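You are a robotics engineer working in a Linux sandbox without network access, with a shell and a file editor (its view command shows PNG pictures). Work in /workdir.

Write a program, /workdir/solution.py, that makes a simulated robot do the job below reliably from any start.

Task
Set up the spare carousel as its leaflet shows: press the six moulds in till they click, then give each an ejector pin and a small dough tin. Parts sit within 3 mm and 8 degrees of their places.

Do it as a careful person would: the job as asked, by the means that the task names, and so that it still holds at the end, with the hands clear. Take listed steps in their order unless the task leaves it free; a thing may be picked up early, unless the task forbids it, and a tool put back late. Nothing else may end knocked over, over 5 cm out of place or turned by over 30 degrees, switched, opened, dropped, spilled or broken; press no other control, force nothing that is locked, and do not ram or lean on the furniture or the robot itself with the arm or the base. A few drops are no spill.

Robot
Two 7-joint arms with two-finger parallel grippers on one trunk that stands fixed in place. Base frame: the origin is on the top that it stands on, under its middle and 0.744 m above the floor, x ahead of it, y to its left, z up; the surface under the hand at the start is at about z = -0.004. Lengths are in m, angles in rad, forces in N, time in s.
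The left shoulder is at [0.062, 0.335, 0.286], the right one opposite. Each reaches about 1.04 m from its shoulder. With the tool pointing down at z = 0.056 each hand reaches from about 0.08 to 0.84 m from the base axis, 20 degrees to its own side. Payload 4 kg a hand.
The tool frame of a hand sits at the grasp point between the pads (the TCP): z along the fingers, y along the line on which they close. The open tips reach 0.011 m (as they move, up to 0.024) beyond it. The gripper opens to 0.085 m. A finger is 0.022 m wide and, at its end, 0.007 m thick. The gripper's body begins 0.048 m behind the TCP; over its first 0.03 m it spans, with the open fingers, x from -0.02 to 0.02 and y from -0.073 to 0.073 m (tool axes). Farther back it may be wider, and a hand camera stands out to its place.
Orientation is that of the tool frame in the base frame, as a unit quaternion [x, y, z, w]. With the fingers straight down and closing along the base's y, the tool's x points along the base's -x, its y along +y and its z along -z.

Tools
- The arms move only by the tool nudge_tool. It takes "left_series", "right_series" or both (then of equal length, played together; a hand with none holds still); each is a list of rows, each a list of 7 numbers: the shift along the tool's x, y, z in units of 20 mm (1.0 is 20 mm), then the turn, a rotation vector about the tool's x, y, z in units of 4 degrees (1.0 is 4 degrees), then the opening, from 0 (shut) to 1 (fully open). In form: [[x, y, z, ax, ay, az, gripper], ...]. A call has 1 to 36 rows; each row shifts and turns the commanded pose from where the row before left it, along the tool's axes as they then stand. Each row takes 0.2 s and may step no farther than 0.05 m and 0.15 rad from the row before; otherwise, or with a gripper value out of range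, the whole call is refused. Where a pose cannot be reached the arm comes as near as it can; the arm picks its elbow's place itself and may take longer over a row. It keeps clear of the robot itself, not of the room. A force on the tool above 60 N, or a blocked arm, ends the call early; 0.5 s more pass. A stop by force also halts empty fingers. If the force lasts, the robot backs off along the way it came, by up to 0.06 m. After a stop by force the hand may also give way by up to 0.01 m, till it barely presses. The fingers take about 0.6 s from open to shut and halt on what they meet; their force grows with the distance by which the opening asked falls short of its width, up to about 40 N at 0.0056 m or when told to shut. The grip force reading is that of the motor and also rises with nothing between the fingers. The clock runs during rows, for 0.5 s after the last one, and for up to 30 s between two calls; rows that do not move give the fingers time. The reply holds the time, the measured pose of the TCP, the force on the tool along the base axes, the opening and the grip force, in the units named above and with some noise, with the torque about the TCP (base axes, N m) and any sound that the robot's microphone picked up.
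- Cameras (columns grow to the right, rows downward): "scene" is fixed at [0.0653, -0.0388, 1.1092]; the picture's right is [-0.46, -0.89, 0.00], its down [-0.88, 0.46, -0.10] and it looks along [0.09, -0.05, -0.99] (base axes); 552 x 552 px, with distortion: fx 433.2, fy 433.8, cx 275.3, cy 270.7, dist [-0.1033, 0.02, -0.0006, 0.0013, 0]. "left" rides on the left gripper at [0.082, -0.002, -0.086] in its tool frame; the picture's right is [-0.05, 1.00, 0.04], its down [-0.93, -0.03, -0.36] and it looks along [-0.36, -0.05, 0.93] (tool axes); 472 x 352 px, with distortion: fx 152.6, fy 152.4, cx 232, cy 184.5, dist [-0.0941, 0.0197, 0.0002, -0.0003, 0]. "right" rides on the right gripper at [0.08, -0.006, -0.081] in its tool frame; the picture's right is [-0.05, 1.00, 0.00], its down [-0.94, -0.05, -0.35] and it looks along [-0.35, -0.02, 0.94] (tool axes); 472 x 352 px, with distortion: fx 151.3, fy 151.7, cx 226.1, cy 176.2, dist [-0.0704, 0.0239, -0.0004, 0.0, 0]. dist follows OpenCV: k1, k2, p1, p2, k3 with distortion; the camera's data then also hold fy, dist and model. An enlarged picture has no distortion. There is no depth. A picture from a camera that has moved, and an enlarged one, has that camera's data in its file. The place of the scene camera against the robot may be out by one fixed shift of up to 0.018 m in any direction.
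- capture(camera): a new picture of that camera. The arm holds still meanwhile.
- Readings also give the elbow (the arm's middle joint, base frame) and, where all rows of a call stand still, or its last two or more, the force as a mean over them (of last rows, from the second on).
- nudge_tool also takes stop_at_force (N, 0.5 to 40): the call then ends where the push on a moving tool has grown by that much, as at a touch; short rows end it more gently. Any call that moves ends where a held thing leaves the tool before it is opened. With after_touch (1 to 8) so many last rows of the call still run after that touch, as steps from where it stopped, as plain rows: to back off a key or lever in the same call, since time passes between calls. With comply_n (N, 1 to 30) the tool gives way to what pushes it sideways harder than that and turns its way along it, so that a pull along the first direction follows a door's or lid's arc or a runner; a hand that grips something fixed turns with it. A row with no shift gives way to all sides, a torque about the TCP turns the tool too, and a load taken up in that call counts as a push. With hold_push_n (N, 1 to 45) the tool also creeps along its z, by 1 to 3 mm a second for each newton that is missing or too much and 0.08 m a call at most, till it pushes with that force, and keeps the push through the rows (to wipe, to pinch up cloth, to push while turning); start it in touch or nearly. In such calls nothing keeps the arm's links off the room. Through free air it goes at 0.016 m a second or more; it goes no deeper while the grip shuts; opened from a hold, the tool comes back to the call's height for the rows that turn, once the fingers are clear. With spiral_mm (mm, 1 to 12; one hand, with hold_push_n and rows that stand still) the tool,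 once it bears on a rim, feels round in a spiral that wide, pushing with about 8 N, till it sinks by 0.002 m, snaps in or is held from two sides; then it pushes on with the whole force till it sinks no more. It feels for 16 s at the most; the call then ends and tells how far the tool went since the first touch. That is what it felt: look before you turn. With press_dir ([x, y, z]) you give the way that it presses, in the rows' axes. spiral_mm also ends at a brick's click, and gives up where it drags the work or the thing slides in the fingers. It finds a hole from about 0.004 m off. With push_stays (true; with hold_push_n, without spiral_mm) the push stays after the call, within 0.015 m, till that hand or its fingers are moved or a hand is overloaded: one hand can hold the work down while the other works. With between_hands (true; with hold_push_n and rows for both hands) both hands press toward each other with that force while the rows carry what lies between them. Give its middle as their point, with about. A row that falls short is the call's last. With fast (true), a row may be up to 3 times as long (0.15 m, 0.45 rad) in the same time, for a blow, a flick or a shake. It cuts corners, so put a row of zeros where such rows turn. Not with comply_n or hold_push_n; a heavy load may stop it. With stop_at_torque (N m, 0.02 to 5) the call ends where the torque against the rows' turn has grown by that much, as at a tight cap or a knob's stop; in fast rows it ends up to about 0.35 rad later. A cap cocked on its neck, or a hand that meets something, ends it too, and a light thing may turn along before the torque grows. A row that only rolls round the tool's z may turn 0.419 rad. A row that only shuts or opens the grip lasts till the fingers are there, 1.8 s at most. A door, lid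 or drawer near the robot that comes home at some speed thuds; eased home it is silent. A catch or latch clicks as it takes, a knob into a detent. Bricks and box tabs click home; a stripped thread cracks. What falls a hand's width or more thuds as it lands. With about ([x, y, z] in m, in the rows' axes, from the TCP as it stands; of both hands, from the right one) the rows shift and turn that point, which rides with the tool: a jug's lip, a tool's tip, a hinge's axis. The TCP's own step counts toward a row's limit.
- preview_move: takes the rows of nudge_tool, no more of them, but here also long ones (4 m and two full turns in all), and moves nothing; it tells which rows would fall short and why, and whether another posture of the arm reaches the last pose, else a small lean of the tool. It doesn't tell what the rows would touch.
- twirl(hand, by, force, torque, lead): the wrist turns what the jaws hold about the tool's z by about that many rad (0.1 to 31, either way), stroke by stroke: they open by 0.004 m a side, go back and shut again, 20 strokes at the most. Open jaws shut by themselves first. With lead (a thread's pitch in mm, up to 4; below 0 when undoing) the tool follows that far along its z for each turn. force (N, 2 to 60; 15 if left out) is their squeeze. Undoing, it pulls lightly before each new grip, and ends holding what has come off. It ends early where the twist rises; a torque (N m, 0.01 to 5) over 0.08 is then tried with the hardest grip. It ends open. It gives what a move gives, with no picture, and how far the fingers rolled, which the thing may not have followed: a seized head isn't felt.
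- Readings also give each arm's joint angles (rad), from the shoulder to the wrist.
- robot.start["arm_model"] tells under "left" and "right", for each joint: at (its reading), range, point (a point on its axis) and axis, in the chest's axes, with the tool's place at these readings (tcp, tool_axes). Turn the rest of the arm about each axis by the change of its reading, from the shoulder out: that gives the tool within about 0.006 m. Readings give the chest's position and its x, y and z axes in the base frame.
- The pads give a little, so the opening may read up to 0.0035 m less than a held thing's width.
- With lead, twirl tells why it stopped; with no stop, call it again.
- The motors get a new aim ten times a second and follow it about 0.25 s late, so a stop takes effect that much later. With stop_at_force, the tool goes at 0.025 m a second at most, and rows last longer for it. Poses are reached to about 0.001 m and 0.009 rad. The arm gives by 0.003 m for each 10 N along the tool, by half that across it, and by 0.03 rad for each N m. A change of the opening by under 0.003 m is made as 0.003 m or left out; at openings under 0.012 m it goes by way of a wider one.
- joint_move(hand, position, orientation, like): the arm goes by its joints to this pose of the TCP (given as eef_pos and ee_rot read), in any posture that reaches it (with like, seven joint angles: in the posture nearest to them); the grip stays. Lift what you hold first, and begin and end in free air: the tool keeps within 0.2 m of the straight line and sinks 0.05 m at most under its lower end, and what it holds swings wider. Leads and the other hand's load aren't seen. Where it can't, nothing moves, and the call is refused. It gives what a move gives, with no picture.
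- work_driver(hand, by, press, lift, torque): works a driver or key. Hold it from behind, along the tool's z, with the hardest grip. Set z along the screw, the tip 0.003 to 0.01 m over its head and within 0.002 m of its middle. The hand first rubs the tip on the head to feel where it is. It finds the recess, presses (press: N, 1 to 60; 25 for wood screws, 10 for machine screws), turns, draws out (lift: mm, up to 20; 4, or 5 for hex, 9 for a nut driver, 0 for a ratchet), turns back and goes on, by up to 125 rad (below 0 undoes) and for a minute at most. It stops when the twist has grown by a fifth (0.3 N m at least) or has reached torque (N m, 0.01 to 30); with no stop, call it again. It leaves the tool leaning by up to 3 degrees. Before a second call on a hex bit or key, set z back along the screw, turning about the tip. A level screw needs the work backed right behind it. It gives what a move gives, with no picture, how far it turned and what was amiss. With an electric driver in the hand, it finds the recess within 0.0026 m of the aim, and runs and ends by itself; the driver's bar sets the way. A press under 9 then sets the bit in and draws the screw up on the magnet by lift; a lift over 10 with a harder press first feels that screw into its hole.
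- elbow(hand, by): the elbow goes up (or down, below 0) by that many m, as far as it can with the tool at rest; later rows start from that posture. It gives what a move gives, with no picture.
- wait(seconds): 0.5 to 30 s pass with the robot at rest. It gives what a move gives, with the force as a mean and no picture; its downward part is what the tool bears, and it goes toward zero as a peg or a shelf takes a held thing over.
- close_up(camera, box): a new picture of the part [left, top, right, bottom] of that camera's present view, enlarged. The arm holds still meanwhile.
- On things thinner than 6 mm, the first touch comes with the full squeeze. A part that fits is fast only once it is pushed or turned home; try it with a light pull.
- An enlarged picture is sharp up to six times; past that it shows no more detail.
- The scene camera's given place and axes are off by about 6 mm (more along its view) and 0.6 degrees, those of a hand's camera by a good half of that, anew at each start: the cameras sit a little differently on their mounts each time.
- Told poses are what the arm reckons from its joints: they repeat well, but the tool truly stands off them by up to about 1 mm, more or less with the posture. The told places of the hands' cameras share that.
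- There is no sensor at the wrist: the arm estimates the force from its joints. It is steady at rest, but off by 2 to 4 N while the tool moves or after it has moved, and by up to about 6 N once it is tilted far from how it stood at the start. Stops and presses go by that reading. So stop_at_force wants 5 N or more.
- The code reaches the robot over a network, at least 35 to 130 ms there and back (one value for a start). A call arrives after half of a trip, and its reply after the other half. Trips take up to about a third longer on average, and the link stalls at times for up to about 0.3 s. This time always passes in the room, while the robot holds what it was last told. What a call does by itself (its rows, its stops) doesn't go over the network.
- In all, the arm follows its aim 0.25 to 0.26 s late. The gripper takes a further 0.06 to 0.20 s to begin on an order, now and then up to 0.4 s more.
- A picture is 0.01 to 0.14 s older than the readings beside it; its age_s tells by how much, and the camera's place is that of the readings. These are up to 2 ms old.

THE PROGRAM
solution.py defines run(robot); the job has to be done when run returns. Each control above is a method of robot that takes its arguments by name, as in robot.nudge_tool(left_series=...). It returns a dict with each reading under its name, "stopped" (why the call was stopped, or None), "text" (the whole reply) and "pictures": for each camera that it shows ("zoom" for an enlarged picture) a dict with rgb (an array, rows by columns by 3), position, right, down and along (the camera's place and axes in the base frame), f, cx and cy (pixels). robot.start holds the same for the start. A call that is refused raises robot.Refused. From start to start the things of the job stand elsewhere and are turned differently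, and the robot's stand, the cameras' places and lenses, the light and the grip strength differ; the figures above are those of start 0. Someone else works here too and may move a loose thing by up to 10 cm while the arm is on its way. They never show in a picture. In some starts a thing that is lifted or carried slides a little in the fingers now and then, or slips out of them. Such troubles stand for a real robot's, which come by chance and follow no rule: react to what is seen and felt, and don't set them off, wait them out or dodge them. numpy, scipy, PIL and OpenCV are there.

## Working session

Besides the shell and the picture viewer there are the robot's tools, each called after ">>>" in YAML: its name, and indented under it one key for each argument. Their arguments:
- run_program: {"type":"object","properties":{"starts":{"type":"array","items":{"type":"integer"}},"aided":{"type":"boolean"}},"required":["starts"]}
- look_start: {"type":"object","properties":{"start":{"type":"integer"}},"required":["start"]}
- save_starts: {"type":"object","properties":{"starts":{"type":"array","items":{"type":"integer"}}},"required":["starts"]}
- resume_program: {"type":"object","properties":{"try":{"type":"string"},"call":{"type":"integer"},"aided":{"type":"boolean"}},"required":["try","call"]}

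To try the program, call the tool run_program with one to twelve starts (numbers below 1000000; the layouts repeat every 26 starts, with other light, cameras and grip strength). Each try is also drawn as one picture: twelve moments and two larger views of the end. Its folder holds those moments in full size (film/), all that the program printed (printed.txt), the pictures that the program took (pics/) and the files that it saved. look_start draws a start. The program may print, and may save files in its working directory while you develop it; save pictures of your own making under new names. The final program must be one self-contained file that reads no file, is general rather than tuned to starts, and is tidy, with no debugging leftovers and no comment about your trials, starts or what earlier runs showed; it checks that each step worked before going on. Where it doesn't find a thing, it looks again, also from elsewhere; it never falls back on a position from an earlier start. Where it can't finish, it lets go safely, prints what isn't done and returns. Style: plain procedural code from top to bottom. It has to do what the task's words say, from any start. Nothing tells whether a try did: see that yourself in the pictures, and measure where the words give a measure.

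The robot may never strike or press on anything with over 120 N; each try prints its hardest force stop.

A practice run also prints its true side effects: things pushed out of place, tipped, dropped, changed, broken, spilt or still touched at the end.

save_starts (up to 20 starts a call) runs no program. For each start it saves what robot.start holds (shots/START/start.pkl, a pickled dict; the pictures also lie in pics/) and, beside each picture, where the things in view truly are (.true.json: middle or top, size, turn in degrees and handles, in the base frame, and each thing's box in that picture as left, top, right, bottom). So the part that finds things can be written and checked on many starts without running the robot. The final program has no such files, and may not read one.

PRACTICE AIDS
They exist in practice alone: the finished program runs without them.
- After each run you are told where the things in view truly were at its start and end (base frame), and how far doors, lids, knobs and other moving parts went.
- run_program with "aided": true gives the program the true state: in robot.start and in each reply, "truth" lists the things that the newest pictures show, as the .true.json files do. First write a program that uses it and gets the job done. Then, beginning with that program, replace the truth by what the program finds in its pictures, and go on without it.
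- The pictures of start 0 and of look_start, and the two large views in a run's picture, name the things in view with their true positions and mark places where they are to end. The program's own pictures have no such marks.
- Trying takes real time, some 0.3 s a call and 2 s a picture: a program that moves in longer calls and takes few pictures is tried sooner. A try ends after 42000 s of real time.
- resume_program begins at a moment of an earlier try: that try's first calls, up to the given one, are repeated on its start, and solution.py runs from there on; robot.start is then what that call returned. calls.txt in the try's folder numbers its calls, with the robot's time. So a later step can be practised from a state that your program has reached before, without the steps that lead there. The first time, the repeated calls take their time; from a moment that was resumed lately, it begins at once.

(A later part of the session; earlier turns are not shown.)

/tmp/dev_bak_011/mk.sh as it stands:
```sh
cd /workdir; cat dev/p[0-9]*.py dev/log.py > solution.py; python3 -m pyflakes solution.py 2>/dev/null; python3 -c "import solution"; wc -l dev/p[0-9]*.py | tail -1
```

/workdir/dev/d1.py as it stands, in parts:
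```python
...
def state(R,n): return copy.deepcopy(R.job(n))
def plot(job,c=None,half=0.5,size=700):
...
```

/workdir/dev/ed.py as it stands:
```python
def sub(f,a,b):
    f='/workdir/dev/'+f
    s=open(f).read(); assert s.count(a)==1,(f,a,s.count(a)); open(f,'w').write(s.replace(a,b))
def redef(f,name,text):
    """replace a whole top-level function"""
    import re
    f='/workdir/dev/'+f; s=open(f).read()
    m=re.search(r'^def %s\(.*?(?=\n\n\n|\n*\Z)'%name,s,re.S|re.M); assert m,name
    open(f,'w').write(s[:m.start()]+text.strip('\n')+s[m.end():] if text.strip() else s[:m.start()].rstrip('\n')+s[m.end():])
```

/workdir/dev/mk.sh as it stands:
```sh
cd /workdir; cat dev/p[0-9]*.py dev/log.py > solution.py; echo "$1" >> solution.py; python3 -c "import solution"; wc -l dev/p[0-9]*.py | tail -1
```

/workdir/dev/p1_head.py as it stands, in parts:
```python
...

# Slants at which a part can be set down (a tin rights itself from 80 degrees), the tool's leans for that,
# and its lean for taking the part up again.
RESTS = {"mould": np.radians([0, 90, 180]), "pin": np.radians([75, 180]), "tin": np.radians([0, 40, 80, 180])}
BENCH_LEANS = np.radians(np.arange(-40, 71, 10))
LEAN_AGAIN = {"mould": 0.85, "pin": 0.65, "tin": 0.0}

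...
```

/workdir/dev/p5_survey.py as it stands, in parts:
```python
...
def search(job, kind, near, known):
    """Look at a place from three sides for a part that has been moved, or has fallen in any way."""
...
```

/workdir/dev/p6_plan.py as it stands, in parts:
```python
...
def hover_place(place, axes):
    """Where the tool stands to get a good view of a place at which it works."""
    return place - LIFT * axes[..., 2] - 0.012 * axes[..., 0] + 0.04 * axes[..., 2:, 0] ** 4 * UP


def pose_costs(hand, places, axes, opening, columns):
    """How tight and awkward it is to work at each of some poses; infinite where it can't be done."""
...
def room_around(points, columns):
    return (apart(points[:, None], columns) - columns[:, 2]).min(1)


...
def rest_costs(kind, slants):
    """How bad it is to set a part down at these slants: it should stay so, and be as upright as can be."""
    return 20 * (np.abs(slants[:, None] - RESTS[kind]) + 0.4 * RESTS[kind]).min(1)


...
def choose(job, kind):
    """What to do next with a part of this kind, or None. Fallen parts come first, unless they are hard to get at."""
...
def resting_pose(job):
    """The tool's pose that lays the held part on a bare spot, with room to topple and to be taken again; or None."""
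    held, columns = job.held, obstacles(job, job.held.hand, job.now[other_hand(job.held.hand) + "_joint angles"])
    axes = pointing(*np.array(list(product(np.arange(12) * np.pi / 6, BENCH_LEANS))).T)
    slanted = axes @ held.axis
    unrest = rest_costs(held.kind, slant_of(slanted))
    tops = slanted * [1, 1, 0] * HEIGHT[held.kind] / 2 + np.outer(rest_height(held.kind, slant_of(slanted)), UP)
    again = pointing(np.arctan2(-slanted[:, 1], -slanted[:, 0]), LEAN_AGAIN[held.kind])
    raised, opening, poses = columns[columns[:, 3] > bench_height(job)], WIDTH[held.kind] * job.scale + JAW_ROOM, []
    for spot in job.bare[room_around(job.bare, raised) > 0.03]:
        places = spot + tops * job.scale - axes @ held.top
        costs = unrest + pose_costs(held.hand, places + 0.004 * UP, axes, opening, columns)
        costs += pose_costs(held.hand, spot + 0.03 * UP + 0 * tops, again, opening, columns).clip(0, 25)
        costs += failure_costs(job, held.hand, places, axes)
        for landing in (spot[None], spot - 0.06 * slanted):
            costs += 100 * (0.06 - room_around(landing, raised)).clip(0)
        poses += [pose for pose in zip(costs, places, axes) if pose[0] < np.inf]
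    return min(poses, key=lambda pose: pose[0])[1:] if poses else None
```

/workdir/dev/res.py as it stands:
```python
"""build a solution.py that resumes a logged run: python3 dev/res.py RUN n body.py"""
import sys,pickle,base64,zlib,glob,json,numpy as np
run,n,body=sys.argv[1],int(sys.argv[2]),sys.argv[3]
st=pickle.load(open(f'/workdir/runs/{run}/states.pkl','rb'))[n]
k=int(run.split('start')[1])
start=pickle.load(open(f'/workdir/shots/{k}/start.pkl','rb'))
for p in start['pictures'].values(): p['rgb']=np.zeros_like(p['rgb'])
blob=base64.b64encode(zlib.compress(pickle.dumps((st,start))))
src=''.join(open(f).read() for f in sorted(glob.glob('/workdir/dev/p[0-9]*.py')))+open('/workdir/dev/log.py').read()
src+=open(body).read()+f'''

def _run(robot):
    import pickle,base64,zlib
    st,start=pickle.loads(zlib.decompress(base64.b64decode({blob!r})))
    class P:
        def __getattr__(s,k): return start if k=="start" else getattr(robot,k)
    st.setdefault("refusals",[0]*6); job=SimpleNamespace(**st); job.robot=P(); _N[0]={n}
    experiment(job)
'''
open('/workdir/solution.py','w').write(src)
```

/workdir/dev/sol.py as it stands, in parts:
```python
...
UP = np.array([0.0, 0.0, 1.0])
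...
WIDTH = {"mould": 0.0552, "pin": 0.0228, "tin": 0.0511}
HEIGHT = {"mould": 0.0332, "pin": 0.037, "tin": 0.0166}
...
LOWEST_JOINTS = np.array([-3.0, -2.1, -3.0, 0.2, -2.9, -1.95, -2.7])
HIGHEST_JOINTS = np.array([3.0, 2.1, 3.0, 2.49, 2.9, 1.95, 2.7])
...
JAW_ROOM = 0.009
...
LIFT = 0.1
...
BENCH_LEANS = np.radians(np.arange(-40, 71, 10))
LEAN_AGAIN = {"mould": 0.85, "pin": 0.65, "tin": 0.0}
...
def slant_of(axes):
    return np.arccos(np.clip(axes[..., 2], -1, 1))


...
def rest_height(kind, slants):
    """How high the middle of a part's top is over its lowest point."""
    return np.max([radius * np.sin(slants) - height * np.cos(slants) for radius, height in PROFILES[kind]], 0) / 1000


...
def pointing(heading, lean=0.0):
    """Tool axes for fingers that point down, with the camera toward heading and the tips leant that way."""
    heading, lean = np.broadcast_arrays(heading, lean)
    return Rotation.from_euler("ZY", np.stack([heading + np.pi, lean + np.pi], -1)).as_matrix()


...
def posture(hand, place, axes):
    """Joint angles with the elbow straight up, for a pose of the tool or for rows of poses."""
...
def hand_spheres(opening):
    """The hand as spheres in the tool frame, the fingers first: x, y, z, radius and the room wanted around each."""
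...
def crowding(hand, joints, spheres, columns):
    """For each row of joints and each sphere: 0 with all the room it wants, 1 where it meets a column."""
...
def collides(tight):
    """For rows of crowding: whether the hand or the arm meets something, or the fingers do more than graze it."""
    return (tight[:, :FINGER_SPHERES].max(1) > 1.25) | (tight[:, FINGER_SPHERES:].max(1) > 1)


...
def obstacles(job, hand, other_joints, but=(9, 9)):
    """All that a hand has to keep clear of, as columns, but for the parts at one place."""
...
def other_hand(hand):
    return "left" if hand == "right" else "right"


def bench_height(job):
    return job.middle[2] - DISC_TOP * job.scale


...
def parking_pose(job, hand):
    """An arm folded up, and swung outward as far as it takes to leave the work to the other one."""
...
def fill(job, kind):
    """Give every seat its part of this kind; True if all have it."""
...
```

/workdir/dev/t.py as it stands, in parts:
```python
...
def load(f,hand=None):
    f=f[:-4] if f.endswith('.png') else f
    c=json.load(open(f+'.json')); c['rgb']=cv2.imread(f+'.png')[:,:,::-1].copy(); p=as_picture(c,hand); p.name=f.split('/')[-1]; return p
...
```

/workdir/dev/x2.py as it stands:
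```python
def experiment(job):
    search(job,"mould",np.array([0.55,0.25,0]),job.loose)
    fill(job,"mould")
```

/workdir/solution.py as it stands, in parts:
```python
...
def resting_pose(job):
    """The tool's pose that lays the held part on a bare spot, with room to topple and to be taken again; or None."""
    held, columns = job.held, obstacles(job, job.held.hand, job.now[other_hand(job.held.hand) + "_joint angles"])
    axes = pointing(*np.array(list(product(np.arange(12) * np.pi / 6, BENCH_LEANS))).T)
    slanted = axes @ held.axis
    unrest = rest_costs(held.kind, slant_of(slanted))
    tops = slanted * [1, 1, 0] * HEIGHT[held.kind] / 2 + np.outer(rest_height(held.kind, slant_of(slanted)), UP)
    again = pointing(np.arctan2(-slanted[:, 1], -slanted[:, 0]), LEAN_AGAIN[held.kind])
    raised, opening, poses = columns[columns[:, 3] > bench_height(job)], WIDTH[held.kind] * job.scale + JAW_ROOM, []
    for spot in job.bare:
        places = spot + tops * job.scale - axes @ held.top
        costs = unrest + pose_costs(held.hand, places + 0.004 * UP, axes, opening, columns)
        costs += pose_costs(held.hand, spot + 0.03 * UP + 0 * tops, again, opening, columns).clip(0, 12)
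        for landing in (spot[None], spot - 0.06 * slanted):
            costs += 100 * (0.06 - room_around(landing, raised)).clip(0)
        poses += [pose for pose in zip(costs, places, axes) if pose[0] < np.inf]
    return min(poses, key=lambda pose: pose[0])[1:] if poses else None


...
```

```bash
cd /workdir/dev && cat > q.py <<'EOF'
from bs import *
bare=pickle.load(open('/tmp/bare30.pkl','rb'))
R=Run('023_start30')
job=state(R,329); job.bare=bare
p=choose(job,'mould'); print(p.hand,p.part.top,p.part.axis,p.risk, list(job.camera_error))
job.held=held=SimpleNamespace(hand=p.hand,kind='mould',top=(p.part.top-p.place)@p.take_axes,axis=p.part.axis@p.take_axes)
job.loose=[q for q in job.loose if q is not p.part]
columns=obstacles(job, job.held.hand, job.now[other_hand(job.held.hand) + "_joint angles"])
axes = pointing(*np.array(list(product(np.arange(12) * np.pi / 6, BENCH_LEANS))).T)
slanted = axes @ held.axis
unrest = rest_costs(held.kind, slant_of(slanted))
tops = slanted * [1, 1, 0] * HEIGHT[held.kind] / 2 + np.outer(rest_height(held.kind, slant_of(slanted)), UP)
again = pointing(np.arctan2(-slanted[:, 1], -slanted[:, 0]), LEAN_AGAIN[held.kind])
raised, opening, poses = columns[columns[:, 3] > bench_height(job)], WIDTH[held.kind] * job.scale + JAW_ROOM, []
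rows=[]
for spot in job.bare[room_around(job.bare, raised) > 0.03]:
    places = spot + tops * job.scale - axes @ held.top
    a=pose_costs(held.hand, places + 0.004 * UP, axes, opening, columns); b=pose_costs(held.hand, spot + 0.03 * UP + 0 * tops, again, opening, columns)
    c=sum(100 * (0.06 - room_around(landing, raised)).clip(0) for landing in (spot[None], spot - 0.06 * slanted))
    for i in range(len(a)):
        if a[i]<np.inf: rows.append((unrest[i]+a[i]+min(b[i],25)+c[i],*spot[:2],*slanted[i],unrest[i],a[i],b[i],c[i]))
rows=np.array(sorted(rows)); print(rows[:5].round(2)); print(rows[rows[:,5]>-0.3][:15].round(2))
cv2.imwrite('v/b.png',plot(job,c=job.middle+[0,0.15,0]))
EOF
python3 q.py
```

```text
left [0.5973 0.3039 0.0255] [ 0.8657 -0.5006 -0.0035] 0.07083926846434814 ['right', 'left']
[[30.23  0.55  0.34 -0.56 -0.32 -0.77 30.02  0.14  0.07  0.  ]
 [30.23  0.55  0.34 -0.56  0.32 -0.77 30.02  0.13  0.08  0.  ]
 [30.41  0.58  0.31 -0.56  0.32 -0.77 30.02  0.21  0.07  0.11]
 [30.44  0.55  0.37 -0.56  0.32 -0.77 30.02  0.13  0.3   0.  ]
 [30.52  0.52  0.37 -0.66  0.38 -0.64 26.53  0.22  3.77  0.  ]]
[[37.61  0.58  0.4   0.87  0.5   0.   12.57  0.04   inf  0.  ]
 [37.62  0.58  0.28  0.87 -0.5   0.   12.57  0.05   inf  0.  ]
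 [37.62  0.58  0.37  0.87  0.5   0.   12.57  0.06   inf  0.  ]
 [37.63  0.61  0.28  0.87 -0.5   0.   12.57  0.06   inf  0.  ]
 [37.64  0.58  0.31  0.87 -0.5   0.   12.57  0.07   inf  0.  ]
 [37.64  0.55  0.34  0.87  0.5   0.   12.57  0.07   inf  0.  ]
 [37.64  0.58  0.34  0.87  0.5   0.   12.57  0.08   inf  0.  ]
 [37.65  0.55  0.34  0.87 -0.5   0.   12.57  0.08   inf  0.  ]
 [37.66  0.58  0.34  0.87 -0.5   0.   12.57  0.09   inf  0.  ]
 [37.66  0.61  0.31  0.87 -0.5   0.   12.57  0.08   inf  0.02]
 [37.84  0.52  0.37  0.87 -0.5   0.   12.57  0.28   inf  0.  ]
 [37.92  0.55  0.37  0.87 -0.5   0.   12.57  0.36   inf  0.  ]
 [37.96  0.58  0.31  0.87  0.5   0.   12.57  0.4    inf  0.  ]
 [38.06  0.61  0.34  0.87  0.5   0.   12.57  0.09   inf  0.41]
 [38.11  0.61  0.34  0.87 -0.5   0.   12.57  0.14   inf  0.41]]
```

View /workdir/dev/v/b.png

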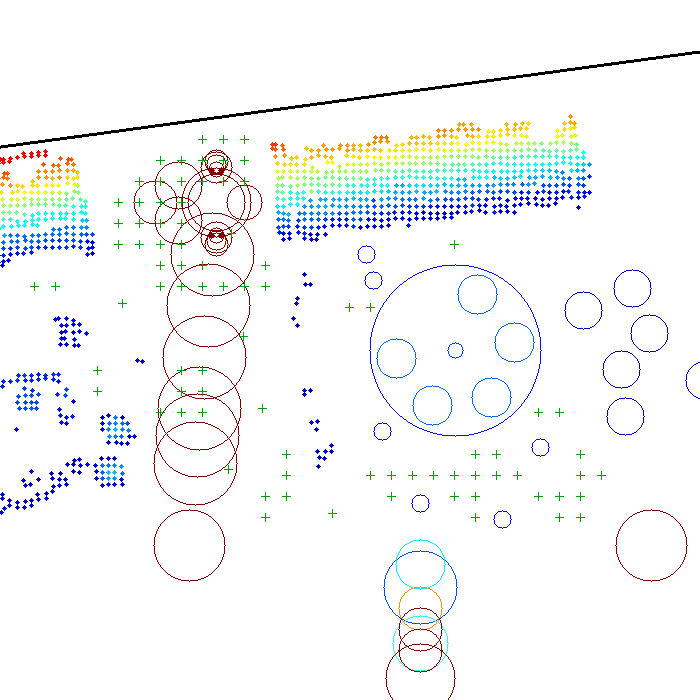

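```bash
cd /workdir/dev && cat >> q.py <<'EOF'
print('----')
for spot in ([0.35,0.24,0],[0.42,0.3,0],[0.45,0.37,0],[0.3,0.35,0],[0.16,0.15,0]):
    spot=np.r_[spot[:2],bench_height(job)+0.03]; print(spot)
    ax=pointing(np.arange(12)*np.pi/6,0.85); pl=spot+0*ax[:,0]
    for hand in ('left','right'):
        columns=obstacles(job,hand,posture(other_hand(hand), *parking_pose(job, other_hand(hand))))
        J=[posture(hand,q,ax) for q in (pl,pl+LIFT*UP,hover_place(pl,ax))]
        T=np.array([crowding(hand,j,hand_spheres(opening),columns) for j in J[::2]]).max(0)
        c=pose_costs(hand,pl,ax,opening,columns)
        out=[]
        for i in range(12):
            bad=[k for k in range(7) if any(not LOWEST_JOINTS[k]<j[i,k]<HIGHEST_JOINTS[k] for j in J)]
            out.append('%d:%s'%(i*30,'%.1f'%c[i] if c[i]<np.inf else 'J%s'%bad if bad else 'S%d'%T[i].argmax() if collides(T[i:i+1])[0] else 'roll'))
        print('  ',hand,*out)
EOF
python3 q.py | sed -n '/----/,$p'
```

```text
----
[0.35   0.24   0.0265]
   left 0:J[3] 30:J[3, 6] 60:J[6] 90:J[6] 120:J[6] 150:J[6] 180:J[6] 210:J[6] 240:J[6] 270:J[6] 300:J[3, 6] 330:J[3, 5]
   right 0:S19 30:0.4 60:0.4 90:0.2 120:1.3 150:8.5 180:J[3, 5] 210:J[3, 5] 240:J[3, 5, 6] 270:J[3, 5] 300:J[3, 5] 330:S24
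[0.42   0.3    0.0265]
   left 0:J[3, 5] 30:J[3] 60:J[6] 90:J[6] 120:J[6] 150:J[6] 180:J[5, 6] 210:J[6] 240:J[6] 270:J[6] 300:J[6] 330:J[3]
   right 0:S20 30:roll 60:0.0 90:roll 120:14.6 150:J[3] 180:J[3, 5] 210:J[3, 5] 240:J[3, 5, 6] 270:J[3, 5] 300:J[3, 5] 330:J[3]
[0.45   0.37   0.0265]
   left 0:J[3, 5] 30:J[3] 60:J[6] 90:J[6] 120:J[6] 150:J[6] 180:J[5, 6] 210:J[5, 6] 240:J[6] 270:J[6] 300:J[6] 330:J[3]
   right 0:S24 30:0.3 60:roll 90:0.3 120:S15 150:J[3] 180:J[3, 5] 210:J[3, 5] 240:J[3, 5, 6] 270:J[3, 5] 300:J[3, 5] 330:J[3]
[0.3    0.35   0.0265]
   left 0:J[1, 3, 5] 30:J[3] 60:J[3, 6] 90:J[6] 120:J[6] 150:J[6] 180:J[6] 210:J[6] 240:J[6] 270:J[6] 300:J[6] 330:J[3, 6]
   right 0:S24 30:S20 60:0.0 90:0.1 120:0.3 150:J[3] 180:J[3, 5] 210:J[3, 5] 240:J[3, 5, 6] 270:J[3, 5, 6] 300:J[3, 5] 330:J[3, 5]
[0.16   0.15   0.0265]
   left 0:J[3, 6] 30:J[6] 60:J[6] 90:J[6] 120:J[6] 150:J[6] 180:J[6] 210:J[6] 240:J[3, 6] 270:J[3] 300:J[1, 3, 6] 330:J[0, 3, 6]
   right 0:S22 30:J[6] 60:J[3] 90:J[3] 120:J[6] 150:0.4 180:2.1 210:J[3, 5] 240:J[3, 5, 6] 270:J[3, 5, 6] 300:J[3, 5] 330:S10
```

```bash
cd /workdir/dev && cat > e.py <<'EOF'
from ed import *
sub('p6_plan.py','.clip(0, 25)','.clip(0, 12)')
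sub('p1_head.py','''# Slants at which a part can be set down (a tin rights itself from 80 degrees), the tool's leans for that,
# and its lean for taking the part up again.
RESTS = {"mould": np.radians([0, 90, 180]), ''','''# Slants at which a part can be set down (a mould rights itself from 50 degrees, a tin from 80), the tool's
# leans for that, and its lean for taking the part up again.
RESTS = {"mould": np.radians([0, 30, 50, 90, 180]), ''')
sub('p1_head.py','"mould": 0.85, "pin": 0.65','"mould": 0.0, "pin": 0.65')
EOF
python3 e.py
python3 - <<'EOF'
import pickle,numpy as np
b=pickle.load(open('/tmp/bare30.pkl','rb'))
open('/workdir/dev/x2.py','w').write('''def experiment(job):
    job.bare=np.array(%s)
    search(job,"mould",np.array([0.55,0.25,0]),job.loose)
    fill(job,"mould")
'''%b.round(4).tolist())
EOF
cd .. && python3 dev/res.py 021_start30 279 dev/x2.py
```

```text
(no output)
```

>>> resume_program:
  try: "021_start30"
  call: 279

```text
start 30: the program ran to its end; ended at 729 s after 74 calls; force stops 0; side effects: none; picture: runs/024_start30/film.png
truly, at the start (base frame, m): steel ejector pin middle [0.201, -0.171, 0.016], turned 148.0 degrees; small dough tin middle [0.245, -0.293, 0.009], turned 90.0 degrees; steel ejector pin middle [0.223, 0.053, 0.016], turned 34.0 degrees; small dough tin middle [0.297, -0.406, 0.009], turned 36.0 degrees; steel ejector pin middle [0.439, 0.066, 0.016], turned -4.0 degrees; small dough tin middle [0.312, -0.288, 0.009], turned 47.0 degrees; steel ejector pin middle [0.097, -0.117, 0.016], turned -75.0 degrees; small dough tin middle [0.364, -0.328, 0.009], turned 105.0 degrees; steel ejector pin middle [0.12, 0.0, 0.016], turned 127.0 degrees; small dough tin middle [0.397, -0.233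, 0.009], turned -24.0 degrees; steel ejector pin middle [0.476, 0.077, 0.016], turned -83.0 degrees; small dough tin middle [0.429, -0.304, 0.009], turned -21.0 degrees; small nylon mould middle [0.508, 0.272, 0.014], turned 60.0 degrees; small nylon mould middle [0.167, 0.273, 0.014], turned -65.0 degrees; small nylon mould middle [0.256, 0.227, 0.014], turned -166.0 degrees; small nylon mould middle [0.36, 0.255, 0.014], turned -125.0 degrees
truly, at the end (base frame, m): steel ejector pin middle [0.201, -0.171, 0.016], turned 148.0 degrees; small dough tin middle [0.245, -0.293, 0.009], turned 90.0 degrees; steel ejector pin middle [0.223, 0.053, 0.016], turned 34.0 degrees; small dough tin middle [0.297, -0.406, 0.009], turned 36.0 degrees; steel ejector pin middle [0.439, 0.066, 0.016], turned -4.0 degrees; small dough tin middle [0.312, -0.288, 0.009], turned 47.0 degrees; steel ejector pin middle [0.097, -0.117, 0.016], turned -75.0 degrees; small dough tin middle [0.364, -0.328, 0.009], turned 105.0 degrees; steel ejector pin middle [0.12, 0.0, 0.016], turned 127.0 degrees; small dough tin middle [0.397, -0.233, 0.009], turned -24.0 degrees; steel ejector pin middle [0.476, 0.077, 0.016], turned -83.0 degrees; small dough tin middle [0.429, -0.304, 0.009], turned -21.0 degrees; small nylon mould middle [0.407, 0.003, 0.052], turned -40.0 degrees; small nylon mould middle [0.419, -0.082, 0.052], turned -60.0 degrees; small nylon mould middle [0.261, -0.017, 0.052], turned -175.0 degrees; small nylon mould middle [0.328, 0.035, 0.052], turned -135.0 degrees
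-> [0.4078 0.002  0.0776] F[-0.1, 2.4, 12.2] op 58.0/45 q3 -0.02 
   #346 721 l nudge n1 d[-0.2 -0.3  2.5] g45.0  -> [0.4078 0.0021 0.0775] F[-0.3, 2.0, 15.7] op 58.0/45 q3 -0.02 
   #347 722 l nudge n1 d[-0.2 -0.2  2.5] g45.0  -> [0.4078 0.0021 0.0775] F[-1.6, 3.1, 21.4] op 58.0/45 q3 -0.02 
   #348 722 l nudge n1 d[-0.5 -0.2  2.5] g45.0  -> [0.4078 0.0021 0.0774] F[-2.5, 4.2, 25.4] op 58.0/45 q3 -0.02 
   #349 723 l nudge n1 d[-0.7 -0.2  2.5] g45.0  -> [0.4075 0.0022 0.0763] F[-3.9, 3.3, 28.7] op 58.0/45 q3 -0.02 ['heard: snap']
   #350 725 l nudge n6 d[  1.5   1.4 -15. ] g45.0  -> [0.4076 0.0022 0.0763] F[2.8, -0.1, 0.3] op 58.0/45 q3 -0.02 
   #351 726 l nudge n2 d[0. 0. 0.] g66.0  -> [0.4077 0.0022 0.0762] F[3.0, -0.4, -0.2] op 66.0/0 q3 -0.02 
   #352 727 l nudge n2 d[  0.    0.3 -39. ] g66.0  -> [0.407  0.0018 0.1159] F[0.5, 0.1, -2.3] op 66.0/0 q3 -0.03 
   #353 728 l nudge n4 d[-12.1  -0.3 -60.1] g66.0  -> [0.3987 0.0099 0.1752] F[1.7, 0.1, -2.3] op 66.0/0 q3 -0.03 
END #353
=========================================================================================================================================================================================================================================================================================================================================================================================================================================================================================================================================================================================================================================================================================================================================================================================================================================================================================================================================================================================================================================================================================================================================================================================================================================================================================================================================================================================================================================================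===================================================================================================
```

```bash
cd /workdir && grep -v "^   #" runs/024_start30/printed.txt | cut -c1-200 | head -40; cat dev/ev2.py; sh dev/mk.sh; tail -c 300 solution.py
```

```text
SEARCH #279 mould [0.55 0.25 0.  ]
  TUMBLED 58.0s 0.51 [597. 210.  -1.] [ 0.02 -0.09 -1.  ] 0.51 [597. 210.  -1.] [ 0.01 -0.09 -1.  ]
FOUND #285 mould 597,209(0.51 ax[ 0.02 -0.09 -1.  ])
PLAN #285 mould [0, 1, 1, 1, 1, 1] left [ 0.5971  0.2096 -0.0011] [ 0.02 -0.09 -1.  ] seat None tilt 52 lean -133 cost 21.71 1.5s
DRAG #287
SEARCH #292 mould [0.5389 0.3697 0.1386]
  TUMBLED 65.2s 0.61 [576. 267.  -4.] [-0.01 -0.   -1.  ] 0.61 [576. 267.  -4.] [-0.01 -0.   -1.  ]
FOUND #299 mould 576,266(0.61 ax[-0.01 -0.   -1.  ])
PLAN #299 mould [0, 1, 1, 1, 1, 1] left [ 0.5764  0.2666 -0.0032] [-0.01 -0.   -1.  ] seat None tilt -30 lean 150 cost 0.23 1.3s
  AGAIN d [ 0.037   0.7207 -0.    ] [ 0. -0. -1.] 0.64
  AGAIN d [-0.4699  0.2083  0.    ] [ 0. -0. -1.] 0.54
REST #309 [0.5399 0.3455 0.0325] tilt 60 axis [ 0.86 -0.51 -0.01]
  !! REFUSED left jm [0.44   0.3423 0.37  ] q [-0.78 -0.12 -0.    2.3   1.9  -1.08 -1.12] it found no way there; nothing moved
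TRAVEL FAILED #315 left [0.5399 0.3455 0.1245]
SEARCH #317 mould [0.5118 0.3436 0.3903]
  TUMBLED 50.7s 0.34 [348. 449.  30.] [0.   0.01 1.  ] 0.34 [348. 448.  31.] [0.   0.01 1.  ]
FOUND #327 mould 348,448(0.34)
PLAN #327 mould [0, 1, 1, 1, 1, 1] left [0.348  0.4485 0.0307]  seat 0 tilt -0 lean -0 cost 0.00 0.5s
  AGAIN d [0.4276 0.0328 0.5   ]  0.67
  AGAIN d [ 0.3  -0.15  0.  ]  0.67
AIM held d [-0.0233  0.3832  0.4147] axis [ 0.0003 -0.002  -1.    ] [ 0.0002 -0.0053 -1.    ] share 0.61
AIM target [ 0.3 -0.3  0. ]
END #353
========================================================================================================================================================================================================
"""short events of logged runs: python3 dev/ev2.py 015 [start]"""
import sys,glob,re
def nums(s): return [float(x) for x in re.findall(r'-?\d+\.?\d*',s)]
for d in sorted(glob.glob('/workdir/runs/%s_start%s'%(sys.argv[1],sys.argv[2] if len(sys.argv)>2 else '*')),key=lambda d:int(d.split('start')[1])):
    print('\n==',d.split('/')[-1],end=''); plan=''; shown=True
    for l in open(d+'/printed.txt').read().split('\n'):
        out=None
        if l.startswith('PLAN'):
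            w=l.split()
            if 'NONE' in l: plan='%s %s NONE'%(w[1],w[2]); out=''
            else:
                b=re.findall(r'\[(.*?)\]',l); p=nums(b[1]); a=nums(b[2]) if len(b)>2 else None; t=l.split('seat ')[1].split()
                plan='%s %s %s %d,%d,%d%s s%s t%s l%s c%.0f'%(w[1],w[2],'L' if ' left ' in l else 'R',*[x*1000 for x in p],' z%.2f'%a[2] if a else '',t[0][0],t[2],t[4],float(t[6]))
            shown=False
        elif l.startswith('   #'):
            m=re.search(r"q3 \S+ (\[.*)",l)
            if m and 'left the tool' in l: out='SLIP'+l.split()[0]
            elif m and not re.fullmatch(r"\[('heard: (snap|thud)'|'stopped in row.{0,7}force'|, )*\]",m[1]): out=l.split()[0]+' '+' '.join(l.split()[2:4])+' '+m[1][:120]
        elif l.startswith(('TAKE FAILED','PUT FAILED')): out=l[0]+'F'
        elif l.startswith('  AGAIN GONE'): out='gone'
        elif l.startswith('DROPPING'): out='drop'
        elif l.startswith('SEARCH'): out='S'+l.split()[1]
        elif l.startswith('  TUMBLED'): n=nums(l); out='(%.2f %d,%d,%d z%.2f)'%(*n[1:5],n[7]) if len(n)>7 else '()'
        elif l.startswith('REST'): n=nums(l); out='rest %d,%d t%d z%.2f'%(n[1]*1000,n[2]*1000,n[4],n[7]) if len(n)>7 else 'REST NONE'
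        elif l.strip() and not l.startswith(('  AGAIN','AIM','SEATED','EXPLORED','LOOSE','  .','=====','FOUND')): out=l[:110]
        if out is not None:
            if not shown: print('\n ',plan+':',end=''); shown=True
            print('',out,end='')
print()
 1575 total
  return close_up
    try:
        _run(Proxy())
    except Exception:
        traceback.print_exc(file=__import__("sys").stdout)
        print("CRASH")
    pickle.dump(_S, open("states.pkl", "wb"))
    pickle.dump(_TRUTH, open("truth.pkl", "wb"))
    print("END #%d" % _N[0])
    print("=" * 1500)
```

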